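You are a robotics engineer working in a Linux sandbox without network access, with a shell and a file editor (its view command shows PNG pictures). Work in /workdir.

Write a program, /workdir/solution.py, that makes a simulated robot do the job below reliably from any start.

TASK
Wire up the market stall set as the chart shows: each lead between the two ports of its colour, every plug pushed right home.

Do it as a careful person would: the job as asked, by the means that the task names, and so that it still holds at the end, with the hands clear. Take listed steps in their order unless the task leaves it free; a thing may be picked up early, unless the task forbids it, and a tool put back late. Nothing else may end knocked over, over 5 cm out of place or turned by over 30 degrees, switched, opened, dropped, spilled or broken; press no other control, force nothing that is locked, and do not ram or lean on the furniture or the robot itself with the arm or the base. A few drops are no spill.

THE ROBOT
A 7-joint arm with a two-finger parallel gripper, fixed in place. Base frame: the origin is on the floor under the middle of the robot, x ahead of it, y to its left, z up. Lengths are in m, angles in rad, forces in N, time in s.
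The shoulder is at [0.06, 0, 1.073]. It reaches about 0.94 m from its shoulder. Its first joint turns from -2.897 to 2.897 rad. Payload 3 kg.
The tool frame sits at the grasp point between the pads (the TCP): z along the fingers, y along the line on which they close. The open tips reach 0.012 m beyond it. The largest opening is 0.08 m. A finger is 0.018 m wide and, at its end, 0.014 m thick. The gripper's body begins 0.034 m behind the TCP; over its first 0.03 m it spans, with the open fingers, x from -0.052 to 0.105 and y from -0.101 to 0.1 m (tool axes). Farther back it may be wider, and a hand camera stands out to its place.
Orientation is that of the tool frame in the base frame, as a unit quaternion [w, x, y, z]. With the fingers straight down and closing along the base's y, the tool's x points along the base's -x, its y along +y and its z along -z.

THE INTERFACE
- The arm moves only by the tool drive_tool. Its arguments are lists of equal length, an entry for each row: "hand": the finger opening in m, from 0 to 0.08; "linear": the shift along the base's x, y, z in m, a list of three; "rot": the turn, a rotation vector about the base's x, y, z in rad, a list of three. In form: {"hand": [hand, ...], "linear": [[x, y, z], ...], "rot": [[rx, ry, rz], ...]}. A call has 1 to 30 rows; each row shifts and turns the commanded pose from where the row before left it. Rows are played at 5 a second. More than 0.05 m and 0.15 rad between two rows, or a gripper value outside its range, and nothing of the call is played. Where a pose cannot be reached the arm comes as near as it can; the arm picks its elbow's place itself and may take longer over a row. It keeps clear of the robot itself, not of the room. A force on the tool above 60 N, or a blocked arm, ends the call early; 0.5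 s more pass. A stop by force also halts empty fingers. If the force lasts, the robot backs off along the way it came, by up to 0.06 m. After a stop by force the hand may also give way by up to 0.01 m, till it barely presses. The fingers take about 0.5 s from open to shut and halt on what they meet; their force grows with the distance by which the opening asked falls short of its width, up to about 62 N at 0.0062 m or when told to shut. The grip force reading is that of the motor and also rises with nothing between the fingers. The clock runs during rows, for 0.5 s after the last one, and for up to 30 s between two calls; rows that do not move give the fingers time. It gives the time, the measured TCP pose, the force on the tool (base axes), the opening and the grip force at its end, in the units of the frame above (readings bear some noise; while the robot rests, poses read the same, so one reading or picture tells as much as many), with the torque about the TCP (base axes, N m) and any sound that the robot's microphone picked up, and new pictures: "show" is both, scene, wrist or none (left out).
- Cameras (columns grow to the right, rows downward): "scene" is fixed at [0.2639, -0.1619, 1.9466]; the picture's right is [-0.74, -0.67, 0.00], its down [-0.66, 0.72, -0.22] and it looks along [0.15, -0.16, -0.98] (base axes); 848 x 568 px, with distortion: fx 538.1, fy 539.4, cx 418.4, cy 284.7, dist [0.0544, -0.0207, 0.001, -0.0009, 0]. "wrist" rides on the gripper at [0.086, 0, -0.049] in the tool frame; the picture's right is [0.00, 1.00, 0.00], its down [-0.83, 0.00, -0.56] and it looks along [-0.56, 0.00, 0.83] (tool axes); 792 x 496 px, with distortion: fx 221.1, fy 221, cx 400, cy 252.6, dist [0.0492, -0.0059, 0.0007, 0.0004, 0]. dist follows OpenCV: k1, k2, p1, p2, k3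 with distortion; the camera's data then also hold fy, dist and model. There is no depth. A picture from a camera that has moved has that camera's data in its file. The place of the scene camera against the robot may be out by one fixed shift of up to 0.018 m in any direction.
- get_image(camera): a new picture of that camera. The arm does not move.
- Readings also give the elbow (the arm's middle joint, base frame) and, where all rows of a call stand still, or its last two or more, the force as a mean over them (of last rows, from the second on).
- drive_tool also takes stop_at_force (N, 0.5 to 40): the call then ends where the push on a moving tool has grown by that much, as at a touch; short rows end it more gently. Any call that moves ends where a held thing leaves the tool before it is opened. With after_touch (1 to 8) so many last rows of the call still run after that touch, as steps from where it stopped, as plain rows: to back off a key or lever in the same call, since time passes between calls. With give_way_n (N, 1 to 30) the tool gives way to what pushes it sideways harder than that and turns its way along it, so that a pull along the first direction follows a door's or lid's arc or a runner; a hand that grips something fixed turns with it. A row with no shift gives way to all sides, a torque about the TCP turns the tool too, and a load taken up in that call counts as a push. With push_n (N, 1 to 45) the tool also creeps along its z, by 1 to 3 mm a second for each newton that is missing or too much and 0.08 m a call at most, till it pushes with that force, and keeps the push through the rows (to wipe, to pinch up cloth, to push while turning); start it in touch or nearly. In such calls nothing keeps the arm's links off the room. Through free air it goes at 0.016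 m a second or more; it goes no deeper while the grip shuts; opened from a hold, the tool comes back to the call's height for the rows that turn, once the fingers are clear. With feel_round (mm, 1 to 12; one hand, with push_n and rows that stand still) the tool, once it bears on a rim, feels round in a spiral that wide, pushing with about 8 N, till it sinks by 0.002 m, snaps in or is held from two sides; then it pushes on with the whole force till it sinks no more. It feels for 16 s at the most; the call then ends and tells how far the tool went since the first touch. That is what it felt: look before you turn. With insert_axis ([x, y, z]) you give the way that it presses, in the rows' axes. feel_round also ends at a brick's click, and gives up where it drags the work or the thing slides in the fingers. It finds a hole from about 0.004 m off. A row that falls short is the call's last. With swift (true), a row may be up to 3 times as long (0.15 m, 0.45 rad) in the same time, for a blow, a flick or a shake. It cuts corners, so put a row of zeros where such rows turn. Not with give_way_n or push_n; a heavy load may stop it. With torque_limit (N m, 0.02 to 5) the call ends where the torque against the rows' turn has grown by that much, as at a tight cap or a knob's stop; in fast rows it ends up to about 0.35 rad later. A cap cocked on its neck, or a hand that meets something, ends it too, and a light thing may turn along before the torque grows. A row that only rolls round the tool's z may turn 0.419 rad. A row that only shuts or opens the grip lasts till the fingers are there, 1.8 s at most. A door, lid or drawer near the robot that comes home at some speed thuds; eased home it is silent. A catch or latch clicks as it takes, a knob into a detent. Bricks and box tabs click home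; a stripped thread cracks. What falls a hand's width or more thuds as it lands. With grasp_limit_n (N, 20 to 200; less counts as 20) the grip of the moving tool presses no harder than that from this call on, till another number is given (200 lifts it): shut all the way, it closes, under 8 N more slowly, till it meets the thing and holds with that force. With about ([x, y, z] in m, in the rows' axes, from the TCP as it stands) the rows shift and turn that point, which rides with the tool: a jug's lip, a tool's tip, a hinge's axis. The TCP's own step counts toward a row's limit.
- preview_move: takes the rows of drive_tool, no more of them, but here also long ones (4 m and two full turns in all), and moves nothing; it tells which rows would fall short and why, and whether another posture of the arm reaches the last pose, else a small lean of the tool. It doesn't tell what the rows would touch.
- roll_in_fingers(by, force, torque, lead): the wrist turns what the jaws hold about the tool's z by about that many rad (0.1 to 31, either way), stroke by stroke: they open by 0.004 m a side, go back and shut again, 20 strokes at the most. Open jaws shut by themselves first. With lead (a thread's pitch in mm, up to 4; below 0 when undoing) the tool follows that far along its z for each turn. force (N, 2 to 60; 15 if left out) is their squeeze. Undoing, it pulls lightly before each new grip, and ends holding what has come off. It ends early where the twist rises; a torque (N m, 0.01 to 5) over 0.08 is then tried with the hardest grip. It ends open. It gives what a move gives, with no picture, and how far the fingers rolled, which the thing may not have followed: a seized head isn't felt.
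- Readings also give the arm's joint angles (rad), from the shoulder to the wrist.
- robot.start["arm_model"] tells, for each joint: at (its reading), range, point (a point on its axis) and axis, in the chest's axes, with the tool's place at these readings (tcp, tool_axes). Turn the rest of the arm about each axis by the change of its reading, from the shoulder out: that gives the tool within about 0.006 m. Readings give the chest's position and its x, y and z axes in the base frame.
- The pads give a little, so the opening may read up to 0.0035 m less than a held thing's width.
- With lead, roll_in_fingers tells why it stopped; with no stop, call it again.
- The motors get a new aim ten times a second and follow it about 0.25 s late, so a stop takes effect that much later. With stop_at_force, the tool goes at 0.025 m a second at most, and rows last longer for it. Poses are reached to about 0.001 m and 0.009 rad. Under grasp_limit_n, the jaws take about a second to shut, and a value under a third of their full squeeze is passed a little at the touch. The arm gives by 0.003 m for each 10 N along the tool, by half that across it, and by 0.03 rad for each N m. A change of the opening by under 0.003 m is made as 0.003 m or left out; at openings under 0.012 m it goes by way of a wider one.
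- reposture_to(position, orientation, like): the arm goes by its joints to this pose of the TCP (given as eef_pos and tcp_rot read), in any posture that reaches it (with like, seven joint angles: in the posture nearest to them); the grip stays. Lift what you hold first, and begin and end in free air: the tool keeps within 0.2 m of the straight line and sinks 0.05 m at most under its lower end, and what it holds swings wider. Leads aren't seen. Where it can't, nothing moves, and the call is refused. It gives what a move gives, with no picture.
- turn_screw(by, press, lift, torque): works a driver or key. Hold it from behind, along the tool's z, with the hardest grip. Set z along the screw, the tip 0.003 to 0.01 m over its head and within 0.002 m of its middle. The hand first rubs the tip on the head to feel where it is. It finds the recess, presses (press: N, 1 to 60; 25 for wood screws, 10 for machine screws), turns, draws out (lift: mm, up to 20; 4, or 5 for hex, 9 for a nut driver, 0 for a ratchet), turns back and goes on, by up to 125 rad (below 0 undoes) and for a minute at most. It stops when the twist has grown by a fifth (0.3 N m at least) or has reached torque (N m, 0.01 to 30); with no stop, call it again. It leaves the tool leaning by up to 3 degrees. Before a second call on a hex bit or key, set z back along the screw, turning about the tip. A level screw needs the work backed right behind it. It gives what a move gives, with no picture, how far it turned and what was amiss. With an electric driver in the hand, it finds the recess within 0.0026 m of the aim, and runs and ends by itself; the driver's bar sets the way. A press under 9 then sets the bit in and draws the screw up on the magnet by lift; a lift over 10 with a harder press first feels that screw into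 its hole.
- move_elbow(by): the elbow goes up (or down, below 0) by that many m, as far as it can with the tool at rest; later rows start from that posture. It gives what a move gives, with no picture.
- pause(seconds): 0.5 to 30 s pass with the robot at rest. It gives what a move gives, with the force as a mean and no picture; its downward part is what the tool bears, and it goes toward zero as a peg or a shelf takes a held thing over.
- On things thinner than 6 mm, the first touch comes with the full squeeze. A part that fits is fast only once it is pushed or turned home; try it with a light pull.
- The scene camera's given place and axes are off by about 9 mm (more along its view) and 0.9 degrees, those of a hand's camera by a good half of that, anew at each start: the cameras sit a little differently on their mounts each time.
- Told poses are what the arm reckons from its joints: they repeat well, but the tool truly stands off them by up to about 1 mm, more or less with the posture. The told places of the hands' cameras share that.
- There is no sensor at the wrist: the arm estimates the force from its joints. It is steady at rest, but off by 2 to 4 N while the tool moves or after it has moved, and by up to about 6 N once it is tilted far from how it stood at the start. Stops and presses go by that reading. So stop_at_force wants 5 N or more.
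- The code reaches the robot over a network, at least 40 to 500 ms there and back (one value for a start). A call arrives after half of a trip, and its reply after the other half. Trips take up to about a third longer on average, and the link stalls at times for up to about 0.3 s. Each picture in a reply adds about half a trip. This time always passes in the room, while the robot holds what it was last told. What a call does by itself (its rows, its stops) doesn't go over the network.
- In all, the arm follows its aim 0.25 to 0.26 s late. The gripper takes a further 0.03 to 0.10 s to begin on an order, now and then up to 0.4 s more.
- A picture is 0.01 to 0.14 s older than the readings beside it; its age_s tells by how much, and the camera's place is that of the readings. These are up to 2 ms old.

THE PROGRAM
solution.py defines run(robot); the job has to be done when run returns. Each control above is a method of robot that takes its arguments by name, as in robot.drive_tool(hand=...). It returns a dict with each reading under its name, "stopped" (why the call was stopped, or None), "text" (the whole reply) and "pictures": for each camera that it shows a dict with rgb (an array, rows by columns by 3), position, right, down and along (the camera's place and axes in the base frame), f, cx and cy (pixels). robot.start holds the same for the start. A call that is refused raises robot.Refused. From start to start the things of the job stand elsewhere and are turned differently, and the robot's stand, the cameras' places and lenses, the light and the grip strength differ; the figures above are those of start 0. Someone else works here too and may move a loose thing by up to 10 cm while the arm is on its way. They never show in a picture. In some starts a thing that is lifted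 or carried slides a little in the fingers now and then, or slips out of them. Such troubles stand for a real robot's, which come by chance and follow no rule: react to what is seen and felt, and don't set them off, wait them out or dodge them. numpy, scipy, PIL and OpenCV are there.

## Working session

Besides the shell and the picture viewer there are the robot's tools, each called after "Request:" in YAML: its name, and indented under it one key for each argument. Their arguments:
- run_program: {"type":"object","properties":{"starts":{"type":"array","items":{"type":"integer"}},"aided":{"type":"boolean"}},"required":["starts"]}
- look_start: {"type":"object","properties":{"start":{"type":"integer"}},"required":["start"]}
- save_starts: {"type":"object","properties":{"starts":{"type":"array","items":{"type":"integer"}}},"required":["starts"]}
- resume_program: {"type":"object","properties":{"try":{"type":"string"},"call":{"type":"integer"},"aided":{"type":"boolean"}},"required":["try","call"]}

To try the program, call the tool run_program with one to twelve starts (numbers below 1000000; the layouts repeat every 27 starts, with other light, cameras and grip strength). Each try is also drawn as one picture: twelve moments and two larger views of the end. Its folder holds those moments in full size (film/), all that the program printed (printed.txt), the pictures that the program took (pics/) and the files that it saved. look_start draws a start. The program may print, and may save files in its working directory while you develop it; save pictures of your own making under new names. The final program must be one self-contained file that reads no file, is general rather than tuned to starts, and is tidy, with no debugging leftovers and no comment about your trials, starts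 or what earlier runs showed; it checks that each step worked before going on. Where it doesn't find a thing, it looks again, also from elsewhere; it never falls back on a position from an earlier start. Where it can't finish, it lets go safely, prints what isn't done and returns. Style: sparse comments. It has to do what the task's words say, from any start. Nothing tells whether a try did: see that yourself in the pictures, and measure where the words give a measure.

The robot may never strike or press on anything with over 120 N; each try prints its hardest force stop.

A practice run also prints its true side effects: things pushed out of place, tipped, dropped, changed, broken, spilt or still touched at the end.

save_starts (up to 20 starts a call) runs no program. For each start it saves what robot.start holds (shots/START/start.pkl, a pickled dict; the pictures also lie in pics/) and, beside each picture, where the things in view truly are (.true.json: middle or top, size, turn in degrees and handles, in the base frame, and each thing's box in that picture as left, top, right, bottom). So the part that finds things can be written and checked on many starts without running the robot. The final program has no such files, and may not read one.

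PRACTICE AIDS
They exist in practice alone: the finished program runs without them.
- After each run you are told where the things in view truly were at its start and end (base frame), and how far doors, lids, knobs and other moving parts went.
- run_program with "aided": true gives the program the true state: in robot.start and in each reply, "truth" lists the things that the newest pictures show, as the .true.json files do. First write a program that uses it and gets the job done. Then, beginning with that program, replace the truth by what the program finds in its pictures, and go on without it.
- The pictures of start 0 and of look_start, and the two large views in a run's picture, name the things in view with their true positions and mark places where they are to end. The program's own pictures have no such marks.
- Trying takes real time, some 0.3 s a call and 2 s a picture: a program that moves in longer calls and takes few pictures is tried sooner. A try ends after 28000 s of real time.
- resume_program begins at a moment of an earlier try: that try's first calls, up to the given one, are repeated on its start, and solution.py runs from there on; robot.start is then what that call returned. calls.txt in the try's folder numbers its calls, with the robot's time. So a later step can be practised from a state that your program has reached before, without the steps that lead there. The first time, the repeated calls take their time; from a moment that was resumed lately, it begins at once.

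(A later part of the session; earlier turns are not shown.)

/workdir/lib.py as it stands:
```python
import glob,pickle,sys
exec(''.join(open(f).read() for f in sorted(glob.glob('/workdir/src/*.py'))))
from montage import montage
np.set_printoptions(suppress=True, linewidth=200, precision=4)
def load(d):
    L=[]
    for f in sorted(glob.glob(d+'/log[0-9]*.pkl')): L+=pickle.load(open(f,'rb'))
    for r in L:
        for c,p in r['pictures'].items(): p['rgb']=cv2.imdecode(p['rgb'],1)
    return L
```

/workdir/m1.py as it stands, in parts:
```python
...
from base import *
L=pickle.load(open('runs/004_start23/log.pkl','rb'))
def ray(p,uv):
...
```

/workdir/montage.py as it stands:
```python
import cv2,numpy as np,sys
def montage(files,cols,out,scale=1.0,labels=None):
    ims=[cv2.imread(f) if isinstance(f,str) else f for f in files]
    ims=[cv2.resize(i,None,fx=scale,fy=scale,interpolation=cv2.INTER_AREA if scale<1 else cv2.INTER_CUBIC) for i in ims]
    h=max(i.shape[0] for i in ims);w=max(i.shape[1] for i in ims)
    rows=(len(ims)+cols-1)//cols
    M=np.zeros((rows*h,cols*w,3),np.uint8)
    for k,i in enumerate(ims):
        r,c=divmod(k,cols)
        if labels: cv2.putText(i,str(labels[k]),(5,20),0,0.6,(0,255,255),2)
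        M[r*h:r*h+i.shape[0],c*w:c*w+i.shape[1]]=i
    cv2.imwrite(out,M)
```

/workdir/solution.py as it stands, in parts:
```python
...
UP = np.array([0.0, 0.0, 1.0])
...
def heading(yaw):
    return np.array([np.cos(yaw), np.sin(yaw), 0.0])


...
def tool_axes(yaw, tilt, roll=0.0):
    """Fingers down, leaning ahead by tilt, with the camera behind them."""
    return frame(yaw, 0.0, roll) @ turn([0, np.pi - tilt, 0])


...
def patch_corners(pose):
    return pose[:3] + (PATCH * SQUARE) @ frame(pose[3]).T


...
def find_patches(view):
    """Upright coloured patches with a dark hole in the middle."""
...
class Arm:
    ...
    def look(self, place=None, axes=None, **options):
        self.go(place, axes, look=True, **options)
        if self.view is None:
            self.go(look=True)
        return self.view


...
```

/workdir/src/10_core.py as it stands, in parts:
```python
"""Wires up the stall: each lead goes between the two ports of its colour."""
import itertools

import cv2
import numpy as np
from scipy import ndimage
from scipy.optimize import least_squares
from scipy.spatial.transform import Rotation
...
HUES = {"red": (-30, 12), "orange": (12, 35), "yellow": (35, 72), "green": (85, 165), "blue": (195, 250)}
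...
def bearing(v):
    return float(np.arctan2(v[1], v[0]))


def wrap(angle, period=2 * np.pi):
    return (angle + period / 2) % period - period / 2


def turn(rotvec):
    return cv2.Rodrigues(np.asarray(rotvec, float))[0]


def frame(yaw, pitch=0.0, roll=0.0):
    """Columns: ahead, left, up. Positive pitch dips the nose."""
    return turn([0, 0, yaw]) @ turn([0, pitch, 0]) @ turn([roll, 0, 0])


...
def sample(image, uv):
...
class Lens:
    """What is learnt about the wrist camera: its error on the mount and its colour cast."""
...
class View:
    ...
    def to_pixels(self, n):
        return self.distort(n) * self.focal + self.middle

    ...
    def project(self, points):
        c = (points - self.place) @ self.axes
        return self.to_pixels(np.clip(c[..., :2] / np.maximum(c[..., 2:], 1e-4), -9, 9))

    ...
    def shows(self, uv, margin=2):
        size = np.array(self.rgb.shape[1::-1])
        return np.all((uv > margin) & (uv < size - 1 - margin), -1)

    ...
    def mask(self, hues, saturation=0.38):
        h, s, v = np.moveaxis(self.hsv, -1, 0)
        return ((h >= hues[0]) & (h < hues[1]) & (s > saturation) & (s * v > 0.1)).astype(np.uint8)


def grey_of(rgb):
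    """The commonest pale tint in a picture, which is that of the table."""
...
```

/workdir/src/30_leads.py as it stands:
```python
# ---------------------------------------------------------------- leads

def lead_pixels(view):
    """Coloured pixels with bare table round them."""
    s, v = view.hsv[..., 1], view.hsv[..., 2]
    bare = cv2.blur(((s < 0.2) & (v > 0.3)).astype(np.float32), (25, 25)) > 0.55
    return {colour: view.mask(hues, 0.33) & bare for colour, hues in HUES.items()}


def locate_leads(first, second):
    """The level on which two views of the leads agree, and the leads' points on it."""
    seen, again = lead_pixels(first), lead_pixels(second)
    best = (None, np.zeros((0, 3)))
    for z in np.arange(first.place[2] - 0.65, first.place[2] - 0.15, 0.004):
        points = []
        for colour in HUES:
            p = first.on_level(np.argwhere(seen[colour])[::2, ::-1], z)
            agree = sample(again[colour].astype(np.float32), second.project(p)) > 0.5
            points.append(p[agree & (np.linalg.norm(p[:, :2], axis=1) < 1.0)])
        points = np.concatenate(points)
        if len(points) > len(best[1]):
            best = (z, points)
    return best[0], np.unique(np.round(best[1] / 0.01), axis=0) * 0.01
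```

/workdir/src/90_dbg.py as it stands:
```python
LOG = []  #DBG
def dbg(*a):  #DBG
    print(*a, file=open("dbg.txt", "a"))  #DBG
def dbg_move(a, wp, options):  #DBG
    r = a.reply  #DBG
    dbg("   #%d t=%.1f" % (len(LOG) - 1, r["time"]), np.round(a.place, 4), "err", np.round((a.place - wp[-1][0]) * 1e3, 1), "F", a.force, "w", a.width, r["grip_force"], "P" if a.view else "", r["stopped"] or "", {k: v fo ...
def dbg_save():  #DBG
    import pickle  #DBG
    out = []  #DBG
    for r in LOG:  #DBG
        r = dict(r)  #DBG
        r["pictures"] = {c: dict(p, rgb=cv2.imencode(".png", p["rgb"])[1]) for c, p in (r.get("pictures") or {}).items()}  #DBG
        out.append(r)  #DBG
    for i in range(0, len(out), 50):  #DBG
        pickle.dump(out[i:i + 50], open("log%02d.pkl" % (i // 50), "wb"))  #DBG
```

View /workdir/viz/a.png

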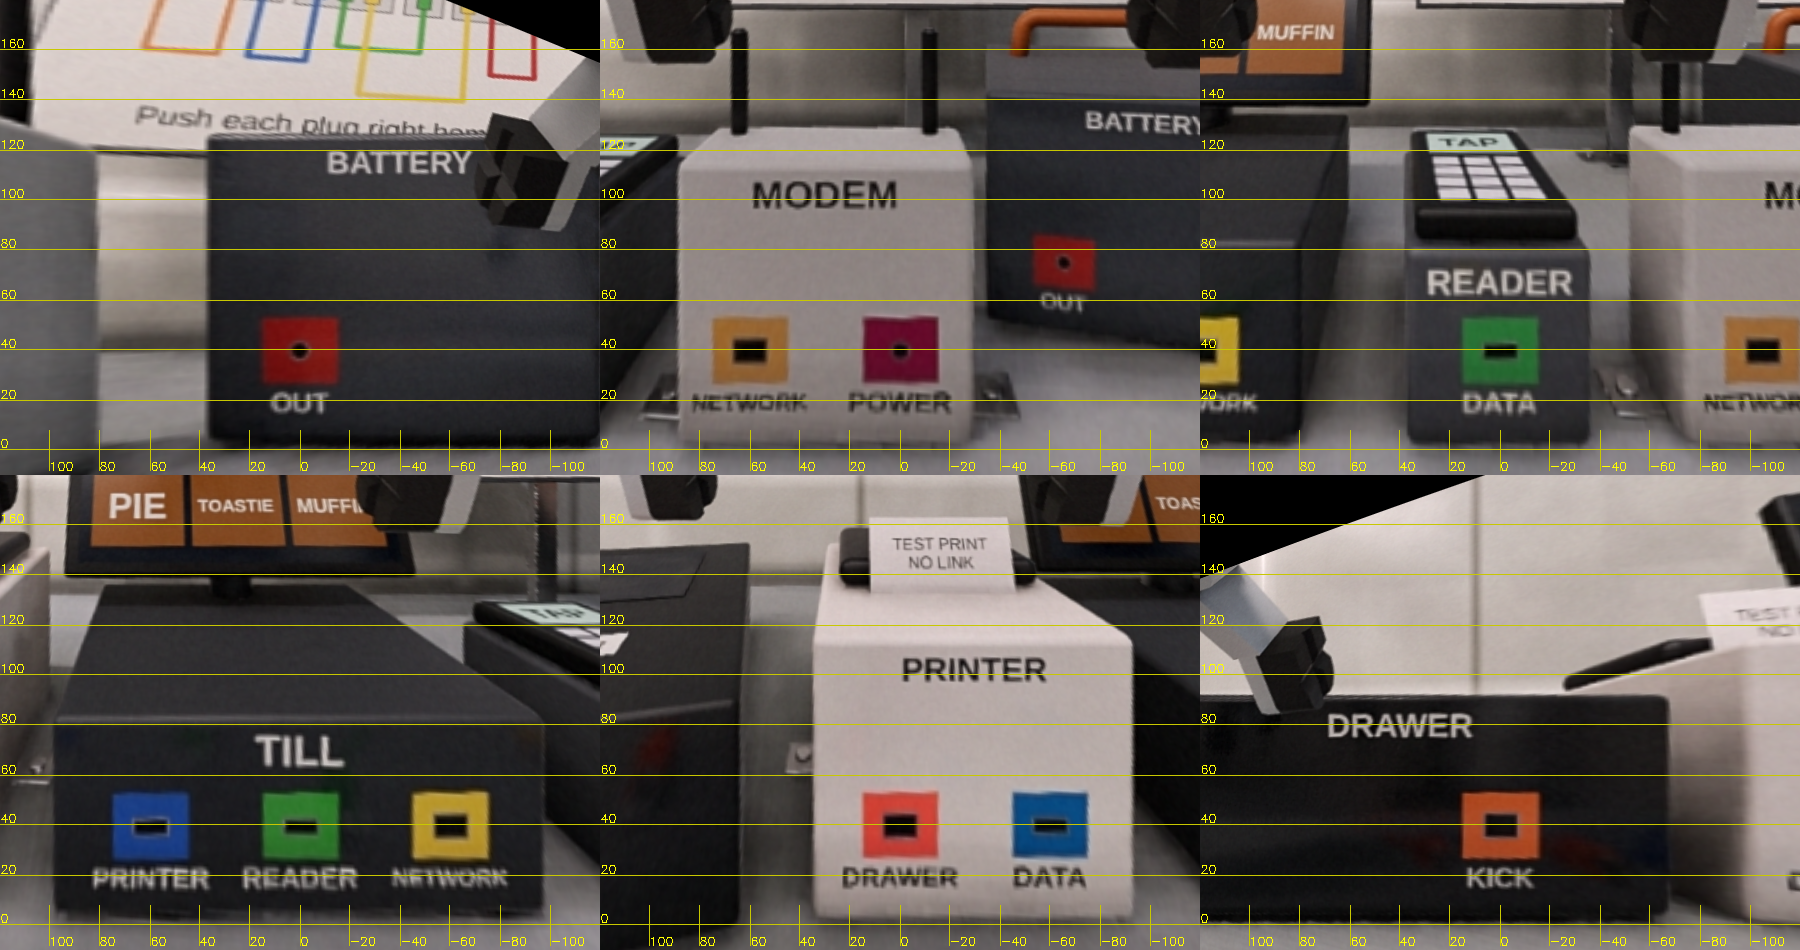

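```bash
cd /workdir; cat > t4.py <<'E'
from lib import *
L=load('runs/006_start23');lens=Lens();lens.error,X=pickle.load(open('runs/006_start23/ba.pkl','rb'))
L0=pickle.load(open('runs/004_start23/log.pkl','rb'))
V=[View(d['pictures']['wrist'],lens) for d in L+L0[4:]]
T=[t for t in L[0]['truth'] if 'plug' in t['name']]
ims=[]
for t in [T[i] for i in (1,6,2,5,8,9)]:
    c=np.array(t['centre']);Fm=frame(np.radians(t['yaw']+90))
    def score(v):
        d=(v.place-c)@Fm;return np.linalg.norm(d)*(1+6*np.hypot(d[0],.5*d[1])/d[2]) if v.shows(v.project(c+np.outer([-.03,.03],Fm[:,0]))).all() else 99
    v=min(V,key=score);print(t['name'],(v.place-c)@Fm)
    side,fw=np.mgrid[0.018:-0.018:-0.0001,-0.035:0.035:0.0001]
    c[2]=0.7322+t['size'][1]*(1 if 'red' not in t['name'] else .5)
    im=sample(v.rgb,v.project(c+np.stack([fw,side,0*fw],-1)@Fm.T))[:,:,::-1].copy()
    for h in range(-30,31,2):
        x=int((0.035+h/1e3)/0.0001);cv2.line(im,(x,300 if h%10 else 0),(x,340),(0,0,0),1)
        if h%10==0:cv2.putText(im,str(h),(x,355),0,0.4,(0,0,0))
    ims.append(im)
montage(ims,2,'viz/a.png')
E
python3 t4.py
```

```text
orange plug [ 0.0303 -0.0909  0.1418]
yellow plug [-0.0669 -0.0214  0.0961]
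blue plug [-0.0516  0.0074  0.1448]
green plug [-0.0776  0.1016  0.1788]
red plug [0.0312 0.0803 0.1342]
red plug [-0.0566  0.013   0.0522]
```

View /workdir/viz/a.png

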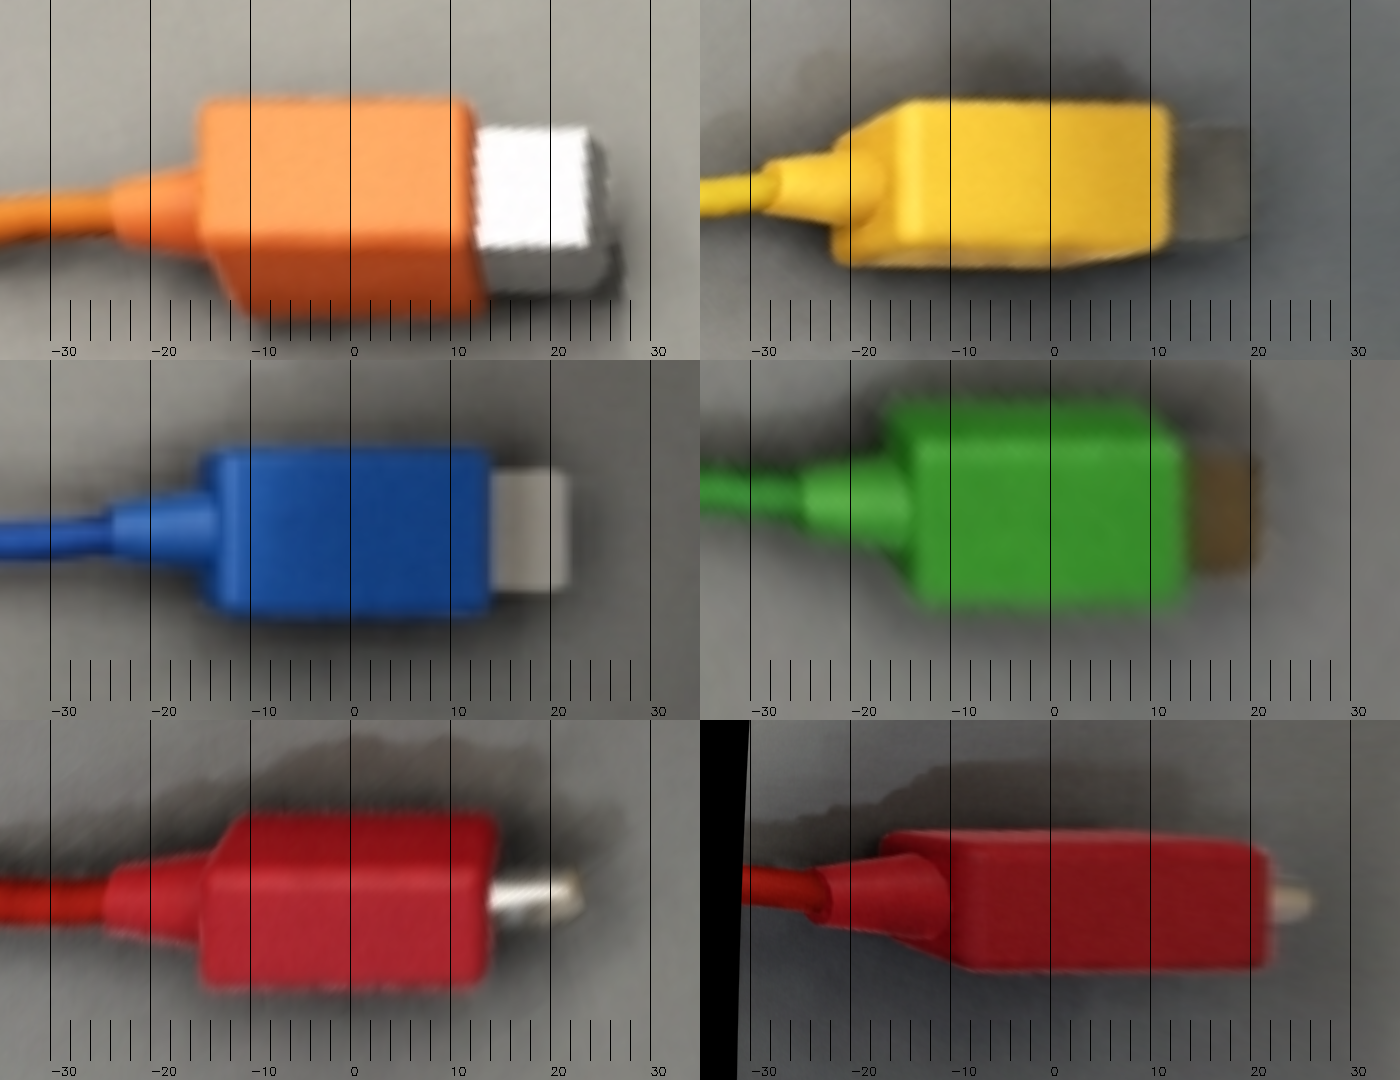

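```bash
cd /workdir; python3 - <<'E'
import pickle
e,X=pickle.load(open('runs/006_start23/ba.pkl','rb'))
open('exp2.py','w').write(f'''
ERR=np.array({e.round(6).tolist()}); X=np.array({X[:10,:4].round(5).tolist()})
def run(robot):
    np.set_printoptions(suppress=True, linewidth=200)
    try: go(robot)
    finally: dbg_save()
def go(robot):
    a = Arm(robot); a.lens.error=ERR; z=0.7322
    for tilt in (0.52,0.8):
        dbg('touch',tilt)
        a.go(np.array([0.66,0.58,z+0.07]),tool_axes(0,tilt),hand=0.03)
        a.go(np.array([0.66,0.58,z+0.005]),step=0.002,stop_at_force=6)
        a.go(rest=2)
        a.go(a.aim+0.06*UP)
    def truth():
        d=robot.get_image(camera='scene'); LOG.append(d); return d['truth']
    for name,near,pi,nose in (('orange',(0.59,0.37),8,.013),('orange',(0.611,0.454),9,.013),('blue',(0.649,0.267),7,.009),('blue',(0.65,0.181),6,.009),('red',(0.493,-0.143),1,.01),('red',(0.515,-0.3),0,.01)):
        t=min((t for t in truth() if t['name']==name+' plug' and t['centre'][2]<z+0.03),key=lambda t:np.hypot(*(np.array(t['centre'][:2])-near)))
        dbg('====',t)
        yaw=np.radians(t['yaw']+90); rear=np.array(t['centre'])-heading(yaw)*(t['size'][2]/2-0.010)
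        g=rear+0.003*heading(yaw); g[2]=z+0.0165; A=tool_axes(yaw,0.52)
        a.look(g+0.05*UP,A,hand=0.03)
        a.look(g,step=0.015)
        a.look(hand=0.0,rest=3)
        a.look(g+0.06*UP,step=0.02)
        p=X[pi,:3]; py=X[pi,3]; f=heading(py); dz=g[2]-z-t['size'][1]/2
        home=p-0.025*f+dz*UP; dbg('home',home)
        a.look(home-0.05*f+0.04*UP,tool_axes(py,0.52),step=0.02)
        a.look(home-(nose+0.004)*f,step=0.015)
        home=home+a.aim-a.place
        for s in np.arange(-nose-0.001,0.0071,0.002):
            a.go(home+s*f,rest=2)
            dbg('      s=%.0f'%(s*1e3),np.round((a.place-(p-0.025*f+dz*UP))@frame(py)*1e3,1),np.round(a.force@frame(py),1))
            if a.force@f<-35: break
        a.look()
        dbg([t for t in truth() if t['name']==name+' plug'])
        a.go(a.place)
        a.look(hand=0.03)
        a.look(a.aim+0.05*UP-0.02*f,step=0.02)
        a.go(a.aim+0.03*UP-0.05*f)
''')
E
cat src/[1-4]0*.py src/90_dbg.py exp2.py > solution.py
```

```text
(no output)
```

Request:
run_program:
  starts: [23]
  aided: true

```text
start 23: the program ran to its end; ended at 229 s after 146 calls; force stops 0; side effects: none; picture: runs/007_start23/film.png
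truly, at the start (base frame, m): orange lead middle [0.484, 0.441, 0.734]; orange plug middle [0.611, 0.454, 0.74], turned -104.0 degrees; orange plug middle [0.59, 0.37, 0.74], turned -104.0 degrees; blue lead middle [0.531, 0.223, 0.735]; blue plug middle [0.649, 0.267, 0.737], turned -90.0 degrees; blue plug middle [0.65, 0.181, 0.737], turned -90.0 degrees; green lead middle [0.503, 0.058, 0.735]; green plug middle [0.596, 0.132, 0.737], turned -74.0 degrees; green plug middle [0.637, 0.053, 0.737], turned -79.0 degrees; yellow lead middle [0.49, 0.021, 0.737]; yellow plug middle [0.611, -0.02, 0.74], turned -128.0 degrees; yellow plug middle [0.557, -0.087, 0.74], turned -127.0 degrees; red lead middle [0.39, -0.216, 0.735]; red plug middle [0.493, -0.143, 0.738], turned -75.0 degrees; red plug middle [0.515, -0.226, 0.738], turned -75.0 degrees; battery pack middle [0.674, -0.416, 0.816], turned -111.0 degrees
truly, at the end (base frame, m): orange lead middle [0.658, 0.409, 0.75]; orange plug middle [0.78, 0.466, 0.772], turned -95.0 degrees; orange plug middle [0.767, 0.323, 0.772], turned -104.0 degrees; blue lead middle [0.626, 0.238, 0.752]; blue plug middle [0.751, 0.265, 0.772], turned -103.0 degrees; blue plug middle [0.725, 0.154, 0.772], turned -103.0 degrees; green lead middle [0.503, 0.058, 0.735]; green plug middle [0.596, 0.132, 0.737], turned -74.0 degrees; green plug middle [0.637, 0.053, 0.737], turned -79.0 degrees; yellow lead middle [0.49, 0.021, 0.737]; yellow plug middle [0.611, -0.02, 0.74], turned -128.0 degrees; yellow plug middle [0.557, -0.087, 0.74], turned -127.0 degrees; red lead middle [0.498, -0.247, 0.751]; red plug middle [0.631, -0.241, 0.771], turned -103.0 degrees; red plug middle [0.581, -0.338, 0.772], turned -111.0 degrees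; battery pack middle [0.674, -0.416, 0.816], turned -111.0 degrees
```

```bash
cd /workdir; head -10 runs/007_start23/dbg.txt | cut -c1-250; sed -n 11,45p runs/007_start23/dbg.txt | grep -B1 -v -e '^   #' -e 's=' | cut -c1-220;  grep -e 's=' -e ==== runs/007_start23/dbg.txt | cut -c1-110; grep '{' runs/007_start23/dbg.txt | grep '^   #' | cut -c1-250
```

```text
touch 0.52
   #1 t=5.7 [0.6595 0.5804 0.8027] err [-0.5  0.4  0.5] F [ 1.4  0.2 -1.5] w 0.0295 0.1   
   #2 t=12.6 [0.6599 0.5802 0.7473] err [-0.1  0.2 10.1] F [0.3 0.1 0.7] w 0.0295 0.2  stopped in row 30: the force on the tool changed by as much as was asked; the commanded pose now lies on the row's line, as far along as the tool got {'stopped in 
   #3 t=14.0 [0.6601 0.5802 0.7473] err [0.2 0.  0. ] F [ 0.4  -0.16  0.6 ] w 0.0295 0.0   
   #4 t=15.3 [0.6598 0.5807 0.8068] err [-0.1  0.5 -0.5] F [ 0.6  0.3 -0.8] w 0.0295 0.0   
touch 0.8
   #5 t=16.4 [0.6607 0.5799 0.8025] err [ 0.7 -0.1  0.3] F [ 2.2  1.5 -1.3] w 0.0295 0.1   
   #6 t=21.4 [0.6597 0.5801 0.7651] err [-0.3  0.1 27.9] F [0.6 0.8 0.3] w 0.0295 0.1  stopped in row 22: the force on the tool changed by as much as was asked; the commanded pose now lies on the row's line, as far along as the tool got {'stopped in 
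   #7 t=22.8 [0.6601 0.581  0.7662] err [0.4 0.9 1.1] F [ 1.5  -0.4   0.26] w 0.0295 0.1   
   #8 t=24.0 [0.6598 0.5801 0.8249] err [ 0.1  0.  -0.2] F [ 1.   0.8 -1.4] w 0.0295 0.0   
==== {'name': 'orange plug', 'centre': [0.59, 0.37, 0.74], 'size': [0.015, 0.015, 0.051], 'yaw': -104.0, 'tilt': 90, 'foot_top_z': [0.732, 0.747]}
--
   #13 t=33.4 [0.5786 0.3738 0.8086] err [ 0.7  0.8 -0.1] F [ 1.36  0.43 -1.75] w 0.0139 66.4 P  
home [0.7544418  0.32593663 0.7812    ]
--
   #27 t=54.0 [0.755  0.3258 0.781 ] err [-5.2  2.  -0.9] F [-15.     1.19  -4.13] w 0.0139 66.2 P  
[{'name': 'orange plug', 'centre': [0.628, 0.469, 0.74], 'size': [0.015, 0.015, 0.051], 'yaw': -46.0, 'tilt': 90, 'foot_top_z': [0.732, 0.747]}, {'name': 'orange plug', 'centre': [0.767, 0.323, 0.772], 'size': [0.015, 0.
==== {'name': 'orange plug', 'centre': [0.59, 0.37, 0.74], 'size': [0.015, 0.015, 0.051], 'yaw': -104.0, 'tilt
      s=-14 [-14.3   0.1   0.3] [ 0.6  1.4 -1. ]
      s=-12 [-12.1   0.2   0.4] [ 1.2  0.9 -1. ]
      s=-10 [-10.    0.1  -0.4] [ 0.9  1.5 -3.2]
      s=-8 [-8.3  0.2 -0.3] [-0.7  1.2 -3.1]
      s=-6 [-6.1  0.2 -0.5] [ 0.4  0.8 -4.4]
      s=-4 [-4.6  0.  -0.3] [-1.6  0.7 -4.1]
      s=-2 [-3.1  0.3 -0.3] [-4.   0.1 -4.2]
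      s=0 [-1.5 -0.1 -0.3] [-4.1  0.7 -4.1]
      s=2 [ 0.6 -0.  -0.2] [-4.5  1.1 -6.2]
      s=4 [ 0.6 -0.  -0.2] [-11.4  -1.8  -4.6]
      s=6 [ 0.6 -0.  -0.2] [-14.8  -2.4  -4.1]
==== {'name': 'orange plug', 'centre': [0.628, 0.469, 0.74], 'size': [0.015, 0.015, 0.051], 'yaw': -46.0, 'til
      s=-14 [-14.5  -0.3   0. ] [ 0.3  0.6 -1.7]
      s=-12 [-11.9  -0.5  -0.3] [ 1.5  1.3 -0.6]
      s=-10 [-10.2  -0.1  -0.1] [ 1.2 -0.8 -1.6]
      s=-8 [-8.3 -0.2 -0.1] [ 0.2 -0.7 -1.5]
      s=-6 [-6.1 -0.3 -0.1] [-0.   0.7 -1.9]
      s=-4 [-5.1  0.1 -0.1] [-2.9  0.2  0.1]
      s=-2 [-3.6  0.   0.2] [-4.5 -1.1 -0.3]
      s=0 [-1.6 -0.   0. ] [-4.6 -0.2 -1.9]
      s=2 [-0.2  0.   0. ] [-6.9 -1.3 -0.4]
      s=4 [-0.2  0.2  0. ] [-14.4  -4.    0.8]
      s=6 [-0.2  0.3  0. ] [-22.2  -6.9   2.4]
==== {'name': 'blue plug', 'centre': [0.649, 0.267, 0.737], 'size': [0.017, 0.01, 0.047], 'yaw': -90.0, 'tilt'
      s=-10 [-10.8  -0.4  -0.7] [ 0.8  2.1 -1.1]
      s=-8 [-8.4 -0.2 -0.1] [0.1 0.7 1. ]
      s=-6 [-6.6 -0.1 -0.1] [-0.2  0.6 -0.4]
      s=-4 [-5.2  0.1 -0.1] [-1.9 -0.3  1. ]
      s=-2 [-3.6 -0.3  0.2] [-3.1  2.1  0.1]
      s=0 [-1.6 -0.1  0.2] [-3.8  1.4  0.3]
      s=2 [-0.4  0.1  0.1] [-5.3  1.2  1.3]
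      s=4 [-0.4  0.1  0.2] [-10.8  -1.2   2.6]
      s=6 [-0.3  0.2  0.3] [-16.5  -3.2   4. ]
==== {'name': 'blue plug', 'centre': [0.653, 0.181, 0.737], 'size': [0.017, 0.01, 0.047], 'yaw': -110.0, 'tilt
      s=-10 [-10.1   0.1  -0.4] [ 0.8  0.8 -0.6]
      s=-8 [-7.8 -0.1 -0.1] [-0.8  1.8 -1.3]
      s=-6 [-6.4 -0.3 -0.2] [-2.5  1.2 -2. ]
      s=-4 [-5.3 -0.  -0.1] [-3.3  0.4 -0.5]
      s=-2 [-2.8 -0.  -0. ] [-4.4  1.4 -0.1]
      s=0 [-1.3 -0.1 -0. ] [-4.8  0.3 -0.8]
      s=2 [-1.3 -0.1  0.1] [-10.4  -0.6   0.3]
      s=4 [-1.2 -0.2  0.1] [-14.   -0.7   0.7]
      s=6 [-0.4  0.5 -0. ] [-16.2   0.7   2.6]
==== {'name': 'red plug', 'centre': [0.493, -0.143, 0.738], 'size': [0.012, 0.012, 0.048], 'yaw': -75.0, 'tilt
      s=-11 [-11.7  -0.1  -0.2] [ 1.6  2.1 -0.1]
      s=-9 [-9.4 -0.  -0.2] [ 0.   1.9 -1.4]
      s=-7 [-7.6 -0.1 -1.1] [-2.   0.3 -3.3]
      s=-5 [-6.  -0.1 -1. ] [-4.1  1.3 -3.6]
      s=-3 [-4.9 -0.1 -1. ] [-5.3  0.4 -4.3]
      s=-1 [-3.5 -0.3 -1. ] [-7.7  2.4 -4. ]
      s=1 [-1.9 -0.1 -0.6] [-7.5  1.5 -4.2]
      s=3 [-1.8 -0.1 -0.5] [-13.9   1.2  -2.4]
      s=5 [-1.8 -0.2 -0.4] [-17.7   1.8  -1.5]
      s=7 [-1.7 -0.1 -0.3] [-23.9   1.9   0.1]
==== {'name': 'red plug', 'centre': [0.564, -0.262, 0.738], 'size': [0.012, 0.012, 0.048], 'yaw': -92.0, 'tilt
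      s=-11 [-11.2  -0.5  -0.4] [-0.   1.1 -1.5]
      s=-9 [-8.9 -0.6 -0.2] [-0.5  0.  -0.1]
      s=-7 [-7.6 -0.6  0.3] [-2.3  0.3  1.3]
      s=-5 [-6.2 -0.5  0.4] [-4.2  1.3 -0.8]
      s=-3 [-4.2 -0.5  0.3] [-5.1  0.9 -0.1]
      s=-1 [-2.3 -0.6  0.3] [-4.7  0.6  0.1]
      s=1 [-1.9 -0.6  0.4] [-9.3  1.5  0.7]
      s=3 [-1.9 -0.6  0.4] [-14.4   2.3   1.8]
      s=5 [-1.9 -0.5  0.4] [-20.1   2.2   3.4]
      s=7 [-1.9 -0.5  0.4] [-25.1   2.9   5.9]
   #2 t=12.6 [0.6599 0.5802 0.7473] err [-0.1  0.2 10.1] F [0.3 0.1 0.7] w 0.0295 0.2  stopped in row 30: the force on the tool changed by as much as was asked; the commanded pose now lies on the row's line, as far along as the tool got {'stopped in 
   #6 t=21.4 [0.6597 0.5801 0.7651] err [-0.3  0.1 27.9] F [0.6 0.8 0.3] w 0.0295 0.1  stopped in row 22: the force on the tool changed by as much as was asked; the commanded pose now lies on the row's line, as far along as the tool got {'stopped in 
   #24 t=50.1 [0.755  0.3258 0.781 ] err [-1.3  1.1 -0.9] F [-4.12  2.14 -6.16] w 0.0139 65.8   {'heard': 'snap'}
   #47 t=84.3 [0.7661 0.4666 0.7813] err [-2.1  0.8  0.1] F [-4.58  0.23 -1.88] w 0.0139 66.0   {'heard': 'snap'}
   #69 t=117.5 [0.7391 0.2677 0.7839] err [-1.8  0.7  0.9] F [-3.38  2.25  0.29] w 0.0158 66.2   {'heard': 'snap'}
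   #90 t=147.0 [0.7115 0.1563 0.7836] err [-2.2  0.6  0.7] F [-3.98  2.41 -0.09] w 0.0158 66.0   {'heard': 'snap'}
   #114 t=183.3 [ 0.6193 -0.2382  0.7819] err [-4.3  0.7 -0.1] F [-6.93  3.21 -4.18] w 0.0108 66.2   {'heard': 'snap'}
   #136 t=215.6 [ 0.5685 -0.334   0.783 ] err [-3.4  0.   1. ] F [-4.19  2.19  0.1 ] w 0.0108 65.8   {'heard': 'snap'}
```

View /workdir/runs/007_start23/film.png

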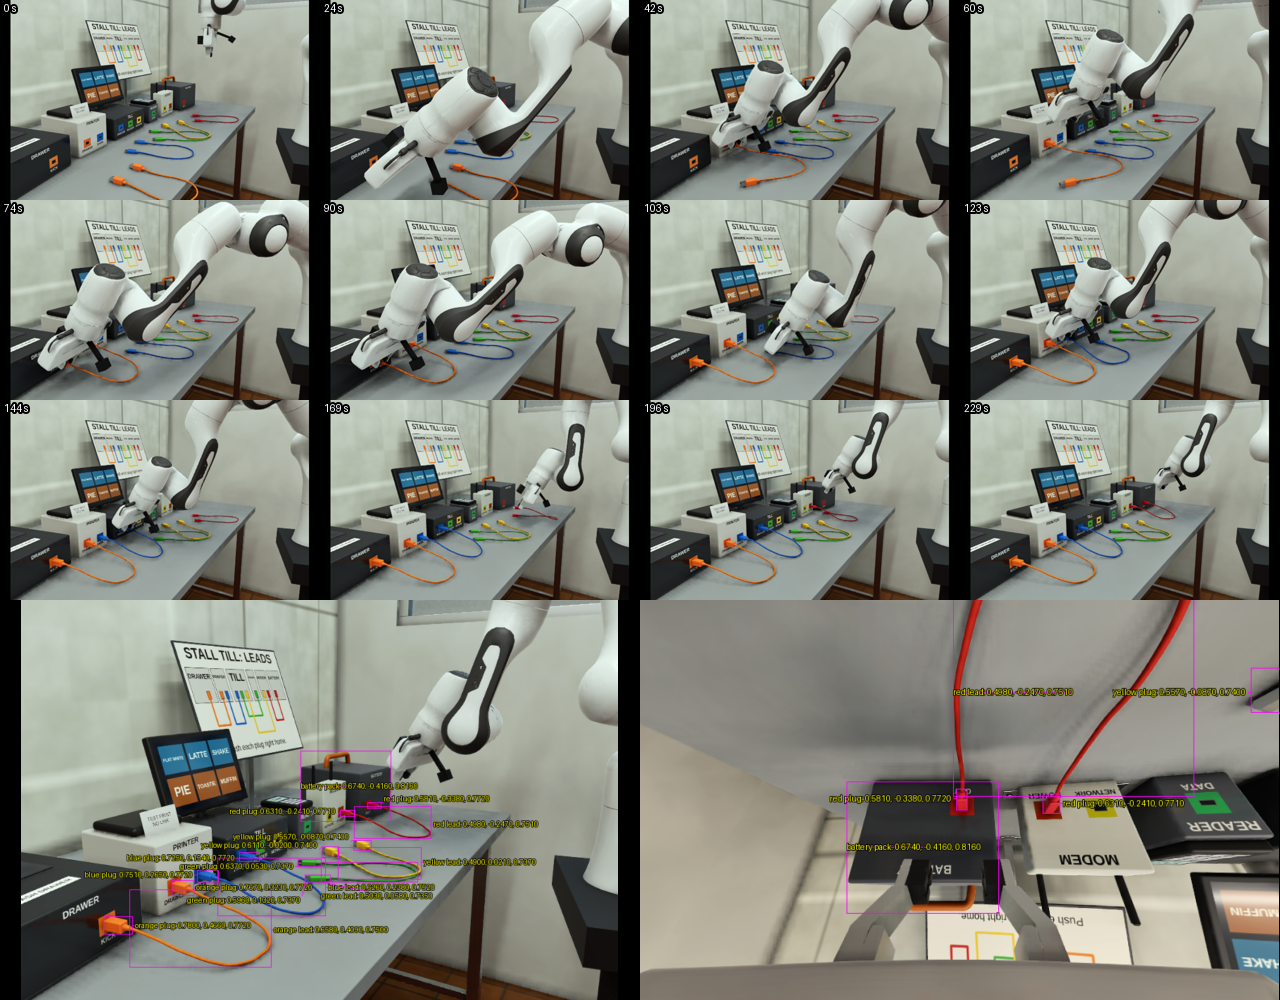

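```bash
cd /workdir; cat > t5.py <<'E'
from lib import *
L=load('runs/007_start23')
I=[i for i,d in enumerate(L) if 'wrist' in d['pictures']][1:]
print(I)
sel=[I[9*k+j] for k in (1,3,4) for j in (1,2,4,5,8)]
montage([L[i]['pictures']['wrist']['rgb'][200:450,280:520,::-1][::-1,::-1].copy() for i in sel],5,'viz/a.png',1.5,sel)
print(L[2]['text'][-400:]);print(L[24]['text'][-200:])
E
python3 t5.py
```

```text
[10, 11, 12, 13, 14, 15, 27, 30, 31, 34, 35, 36, 37, 38, 39, 51, 54, 55, 58, 59, 60, 61, 62, 63, 73, 76, 77, 80, 81, 82, 83, 84, 85, 95, 98, 99, 102, 103, 104, 105, 106, 107, 118, 121, 122, 125, 126, 127, 128, 129, 130, 141, 144, 145]
 [0.916, 1.325, -0.201, 0.897, -0.358, 0.621, 1.161]
elbow: [0.2718, 0.2489, 1.0719]
joints allow a turn about the tool's z of: [1.047, -4.887]
chest position: [-0.0001, -0.0001, 1.0728]
chest axes: [[1.0, 0.0, 0.0], [0.0, 1.0, 0.0], [0.0, 0.0, 1.0]]
stopped in row 30: the force on the tool changed by as much as was asked; the commanded pose now lies on the row's line, as far along as the tool got
1, 0.1801, 1.1809]
joints allow a turn about the tool's z of: [1.745, -5.236]
chest position: [-0.0001, -0.0, 1.0728]
chest axes: [[1.0, 0.0, 0.0], [0.0, 1.0, -0.0001], [0.0, 0.0001, 1.0]]
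heard: snap
```

View /workdir/viz/a.png

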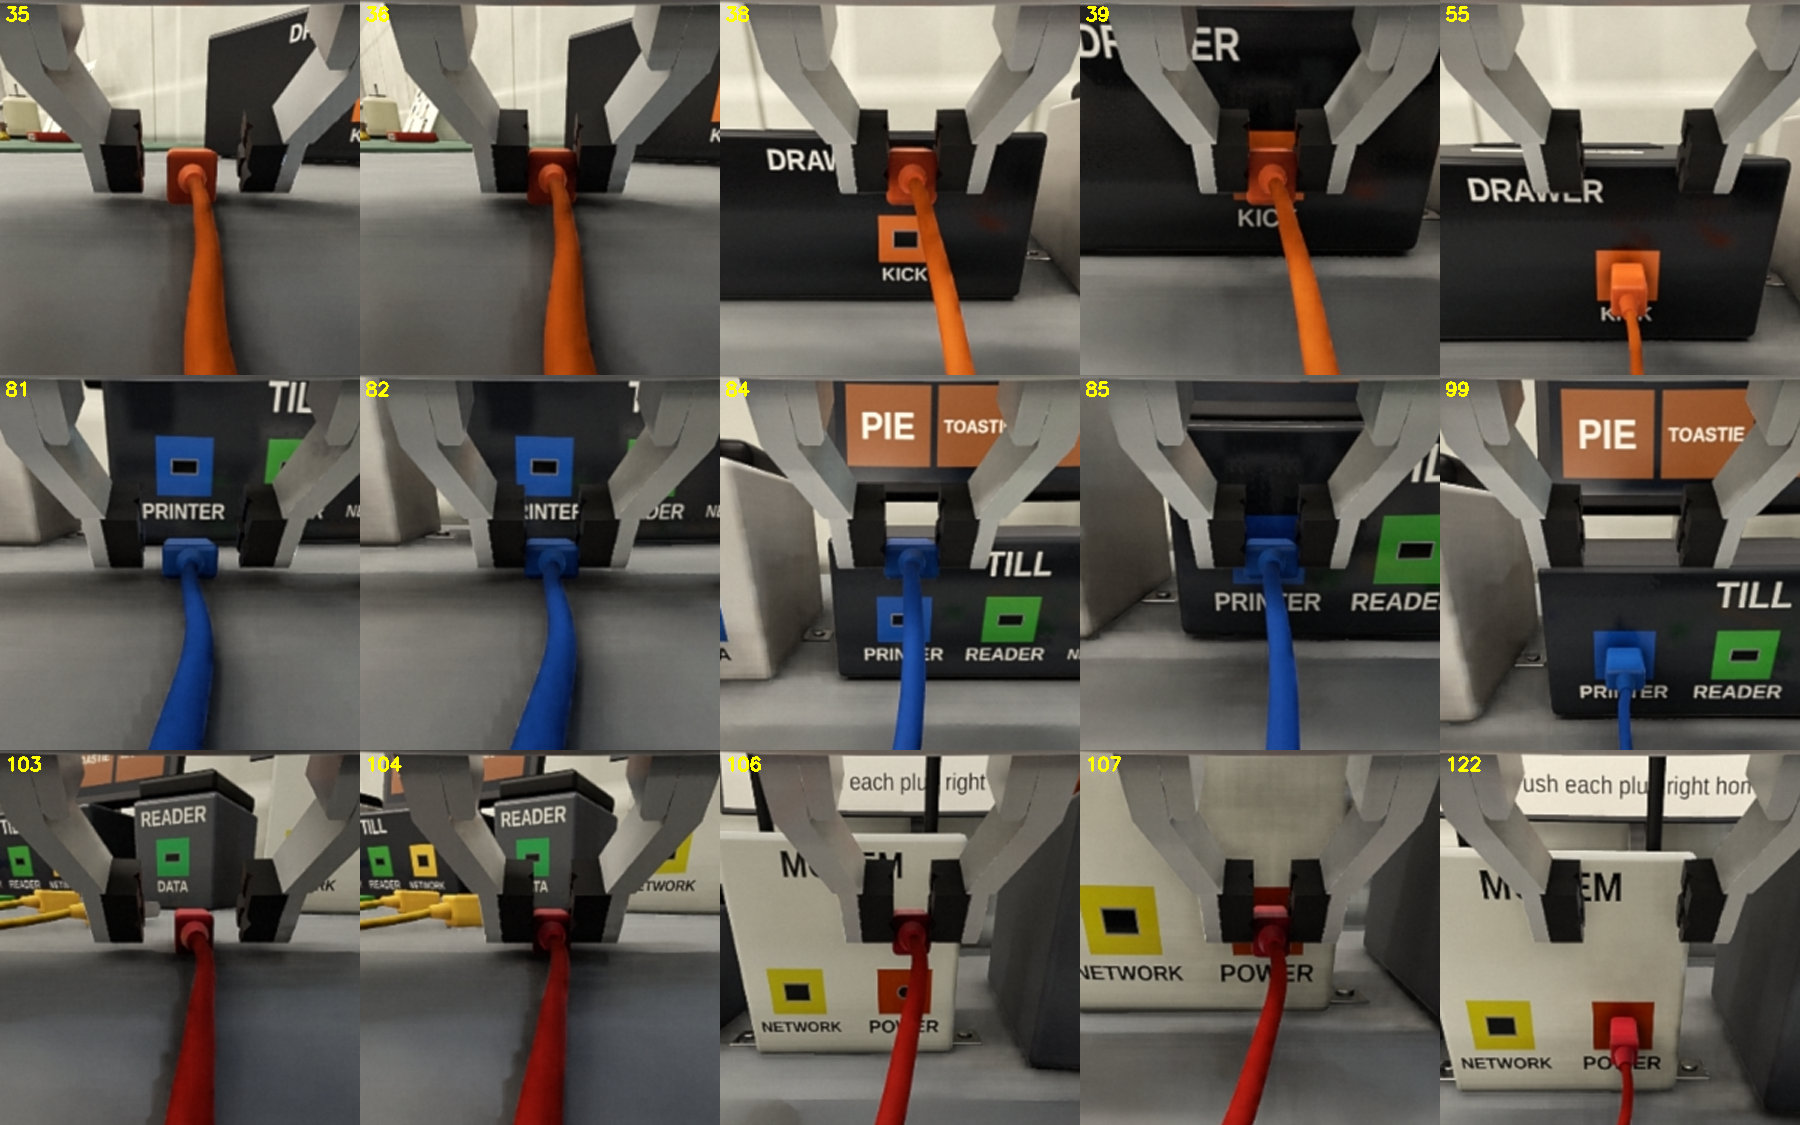

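```bash
cd /workdir; cat > src/25_calib.py <<'E'
def group_patches(patches, level):
    """Sightings of one port together; what is far above the table is no port."""
    groups = []
    for patch in sorted(patches, key=lambda p: np.linalg.norm(p["pose"][:3] - p["view"].place)):
        place = patch["pose"][:3]
        if abs(place[2] - level - PORT_HEIGHT) > 0.05 or np.linalg.norm(place - patch["view"].place) > 0.48:
            continue
        gaps = [np.linalg.norm(group[0]["pose"][:3] - place) for group in groups]
        if min(gaps, default=1) < 0.028:
            groups[int(np.argmin(gaps))].append(patch)
        elif min(gaps, default=1) > 0.042:
            groups.append([patch])
    return groups


def adjust(groups, lens, calibrate):
    """Port poses from all their sightings, and with calibrate the camera's error on its mount too."""
    patches = [patch for group in groups for patch in group]
    owner = np.repeat(np.arange(len(groups)), [len(group) for group in groups])
    places = np.array([p["view"].told_place for p in patches])
    axes = np.array([p["view"].told_axes for p in patches])
    quads = np.array([p["quad"] for p in patches])
    outward = np.sign(quads - quads.mean(1, keepdims=True))

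    def misfit(x):
        error = x[:6] if calibrate else lens.error
        ports = x[6:].reshape(-1, 5)
        corners = np.array([patch_corners(port) for port in ports])[owner]
        c = (np.einsum("nkj,nji->nki", corners - places[:, None], axes) - error[:3]) @ turn(error[3:])
        off = patches[0]["view"].to_pixels(c[..., :2] / c[..., 2:]) + outward * ports[owner, 4, None, None] - quads
        shift = off.mean(1, keepdims=True)
        return np.r_[shift.ravel(), 0.7 * (off - shift).ravel(), 10 * x[:6], 0.3 * ports[:, 4]]

    guess = np.r_[lens.error, np.ravel([[*group[0]["pose"], 0] for group in groups])]
    x = least_squares(misfit, guess, loss="soft_l1", f_scale=0.3, x_scale="jac", max_nfev=25).x
    if calibrate:
        lens.error = x[:6]
    return x[6:].reshape(-1, 5)[:, :4]


def unlikeness(group, colour):
    """Print and light shift a port's hue a good deal, so the size of its hole counts as well."""
    near = group[:3]
    hue, hole = np.median([p["hue"] for p in near]), np.median([p["hole"] for p in near])
    return ((hue - KINDS[colour].hue) / 14) ** 2 + ((hole - KINDS[colour].hole) / 16) ** 2


def name_ports(groups):
    """For each colour, the indices of its two ports."""
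    names = [colour for colour in KINDS for _ in range(2)]
    cost = np.array([[unlikeness(group, colour) for colour in names] for group in groups])
    pairs = {colour: [] for colour in KINDS}
    for i, j in zip(*linear_sum_assignment(np.minimum(cost, 30))):
        if cost[i, j] < 20:
            pairs[names[j]].append(i)

    def strain(pair, colour):
        span = np.linalg.norm(groups[pair[0]][0]["pose"][:3] - groups[pair[1]][0]["pose"][:3])
        return sum(unlikeness(groups[i], colour) for i in pair) + 200 * max(span - LEAD_SPAN, 0)

    alike = pairs["orange"] + pairs["yellow"]
    if len(alike) == 4:
        best = min(itertools.permutations(alike), key=lambda p: strain(p[:2], "orange") + strain(p[2:], "yellow"))
        pairs["orange"], pairs["yellow"] = list(best[:2]), list(best[2:])
    return pairs


def row_frame(points):
    """Middle and heading of a row of points; the heading points across it, away from the robot."""
    middle = points.mean(0)
    across = np.linalg.svd((points - middle)[:, :2], full_matrices=False)[2][1]
    return middle, bearing(across * np.sign(across @ middle[:2]))


E
python3 - <<'E'
s=open('src/10_core.py').read()
s=s.replace("import itertools\n","import itertools\nfrom collections import namedtuple\n").replace("import least_squares","import least_squares, linear_sum_assignment")
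i=s.index("HUES = ");j=s.index("\n",i)
s=s[:i]+'''
# hue and hue range in degrees, hole in square mm, plug body and nose in m
Kind = namedtuple("Kind", "hue hues hole width height nose")
KINDS = {
    "orange": Kind(21, (12, 35), 143, 0.015, 0.015, 0.013),
    "blue": Kind(218, (195, 250), 103, 0.017, 0.010, 0.009),
    "green": Kind(117, (85, 165), 100, 0.017, 0.010, 0.009),
    "yellow": Kind(45, (35, 72), 143, 0.015, 0.015, 0.013),
    "red": Kind(0, (-30, 12), 48, 0.012, 0.012, 0.010),
}
BODY = 0.028
BOOT = 0.010
LEAD_SPAN = 0.30
PORT_HEIGHT = 0.040'''+s[j:]
open('src/10_core.py','w').write(s)
s=open('src/30_leads.py').read()
s=s.replace("view.mask(hues, 0.33) & bare for colour, hues in HUES.items()","view.mask(kind.hues, 0.33) & bare for colour, kind in KINDS.items()").replace("in HUES","in KINDS")
open('src/30_leads.py','w').write(s)
E
cat > src/50_survey.py <<'E'
# ---------------------------------------------------------------- survey

class Stuck(Exception):
    pass


class Port:
    def __init__(self, colour, pose):
        self.colour = colour
        self.place, self.yaw = pose[:3], pose[3]
        self.roll = 0.0
        self.filled = False


def find_row(arm):
    """The table's rough level, and the middle and heading of the row of leads."""
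    first = arm.view or arm.look()
    height = arm.place[2]
    out = bearing(arm.place - arm.shoulder)
    for azimuth in (None, 0.0, 0.7, -0.7):
        if azimuth is not None:
            out = azimuth
            first = arm.look(np.r_[(arm.shoulder + 0.38 * heading(out))[:2], height], tool_axes(out, 0.0))
        aside = heading(out - np.copysign(np.pi / 2, out))
        second = arm.look(arm.aim + 0.12 * aside, tool_axes(0.5 * out, -0.1), hand=0.08)
        level, points = locate_leads(first, second)
        if len(points) >= 80:
            return (level, *row_frame(points))
    raise Stuck("the leads were not found")


def find_ports(arm):
    level, middle, yaw = find_row(arm)
    middle[2] = level
    arm.lens.white = grey_of(arm.look(middle + frame(yaw) @ [0.06, 0, 0.22], tool_axes(yaw, 0.25)).rgb)
    patches, greys = find_patches(arm.view), []

    def look(place, towards, tilt):
        view = arm.look(place, tool_axes(towards, tilt))
        patches.extend(find_patches(view))
        greys.append(grey_of(view.rgb[:view.rgb.shape[0] // 2]))

    def sighted():
        groups = group_patches(patches, level)
        return groups, np.array([group[0]["pose"] for group in groups]).reshape(-1, 4)

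    def complete():
        groups = sighted()[0]
        return bool(groups) and all(len(pair) == 2 for pair in name_ports(groups).values())

    for side, height in ((0.3, 0.17), (-0.27, 0.17), (0.0, 0.17), (0.42, 0.2), (0.15, 0.2), (-0.15, 0.2), (-0.36, 0.2)):
        poses = sighted()[1]
        if len(poses) >= 3:
            yaw += np.median(wrap(poses[:, 3] - yaw))
            middle += heading(yaw) * (np.median((poses[:, :3] - middle) @ heading(yaw)) - 0.25)
        if not complete():
            look(middle + frame(yaw) @ [0.06, side, height], yaw, 0.4)
    poses = sighted()[1]
    if len(poses) < 2:
        raise Stuck("the ports were not found")

    # Close views with the hand turned various ways tell the camera's error from the ports' places.
    yaw += np.median(wrap(poses[:, 3] - yaw))
    local = poses[:, :3] @ frame(yaw)
    stations = np.linspace(local[:, 1].min() + 0.02, local[:, 1].max() - 0.02, 10)
    if arm.aim @ frame(yaw)[:, 1] > stations.mean():
        stations = stations[::-1]
    swings = [(0.45, 0.25, 0.09), (-0.45, 0.7, 0.055), (0.45, 0.7, 0.055), (-0.45, 0.25, 0.09)]
    for i, side in enumerate(stations):
        swing, tilt, rise = (0.0, 0.5, 0.05) if i in (0, len(stations) - 1) else swings[i % 4]
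        front = local[np.abs(local[:, 1] - side) < 0.2, 0].min(initial=np.median(local[:, 0]))
        target = frame(yaw) @ [front, side, np.median(local[:, 2]) + rise]
        look(target - (0.1 if swing else 0.07) * heading(yaw + swing), yaw + swing, tilt)
    arm.lens.white = np.median(greys, 0)
    groups = sighted()[0]
    poses = adjust(groups, arm.lens, calibrate=True)
    dbg("cal", arm.lens.error, [len(g) for g in groups], [(round(float(g[0]["hue"])), round(float(g[0]["hole"]))) for g in groups])  #DBG
    ports = [Port(colour, poses[i]) for colour, pair in name_ports(groups).items() for i in pair]
    return sorted(ports, key=lambda port: -port.place @ frame(yaw)[:, 1])


E
cat > exp3.py <<'E'
def run(robot):
    np.set_printoptions(suppress=True, linewidth=200)
    try: go(robot)
    finally: dbg_save()
def go(robot):
    import pickle
    a = Arm(robot)
    P=find_ports(a)
    yaw=np.median([p.yaw for p in P]);F=frame(yaw);z=np.median([p.place[2] for p in P])-0.04
    print(''.join(p.colour[0] for p in P),len(LOG),np.round((P[0].place-P[1].place)@F*1e3),round(np.degrees(P[0].yaw-yaw)),np.round((P[-1].place-P[-2].place)@F*1e3),round(np.degrees(P[-1].yaw-yaw)))
    pickle.dump(dict(error=a.lens.error,white=a.lens.white,ports=[(p.colour,p.place,p.yaw) for p in P],n=len(LOG)),open('survey.pkl','wb'))
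    c=P[4].place.copy();c[2]=z
    S=np.linspace(-0.38,0.34,6)
    if (a.aim-c)@F[:,1]>0:S=S[::-1]
    for s in S: a.look(c+F@[-0.16,s,0.16],tool_axes(yaw,0))
E
cat src/[1-5]*.py src/90_dbg.py exp3.py > solution.py; cat > t6.py <<'E'
from lib import *
import time
L=load('runs/006_start0');lens=Lens()
V=[View(d['pictures']['wrist'],lens) for d in L];lens.white=grey_of(V[2].rgb)
P=[p for v in V[4:8]+V[8::4] for p in find_patches(v)]
G=group_patches(P,0.755);t=time.time();X=adjust(G,lens,True);print(time.time()-t,lens.error,name_ports(G));print(X)
E
python3 t6.py
```

```text
0.30669355392456055 [ 0.0012 -0.003   0.0109  0.0013  0.0064  0.0019] {'orange': [np.int64(3), np.int64(8)], 'blue': [np.int64(0), np.int64(7)], 'green': [np.int64(5), np.int64(6)], 'yellow': [np.int64(1), np.int64(2)], 'red': [np.int64(4), np.int64(9)]}
[[ 0.6512 -0.2628  0.7837 -0.8562]
 [ 0.3914 -0.4894  0.7838 -0.8548]
 [ 0.5608 -0.3416  0.7838 -0.8576]
 [ 0.8688 -0.0465  0.7838 -0.6398]
 [ 0.3462 -0.5289  0.7838 -0.8567]
 [ 0.606  -0.3022  0.7837 -0.8527]
 [ 0.4704 -0.4206  0.7838 -0.8535]
 [ 0.7378 -0.1872  0.7837 -0.8506]
 [ 0.7831 -0.1479  0.7835 -0.8545]
 [ 0.3208 -0.6323  0.7839 -1.0584]]
```

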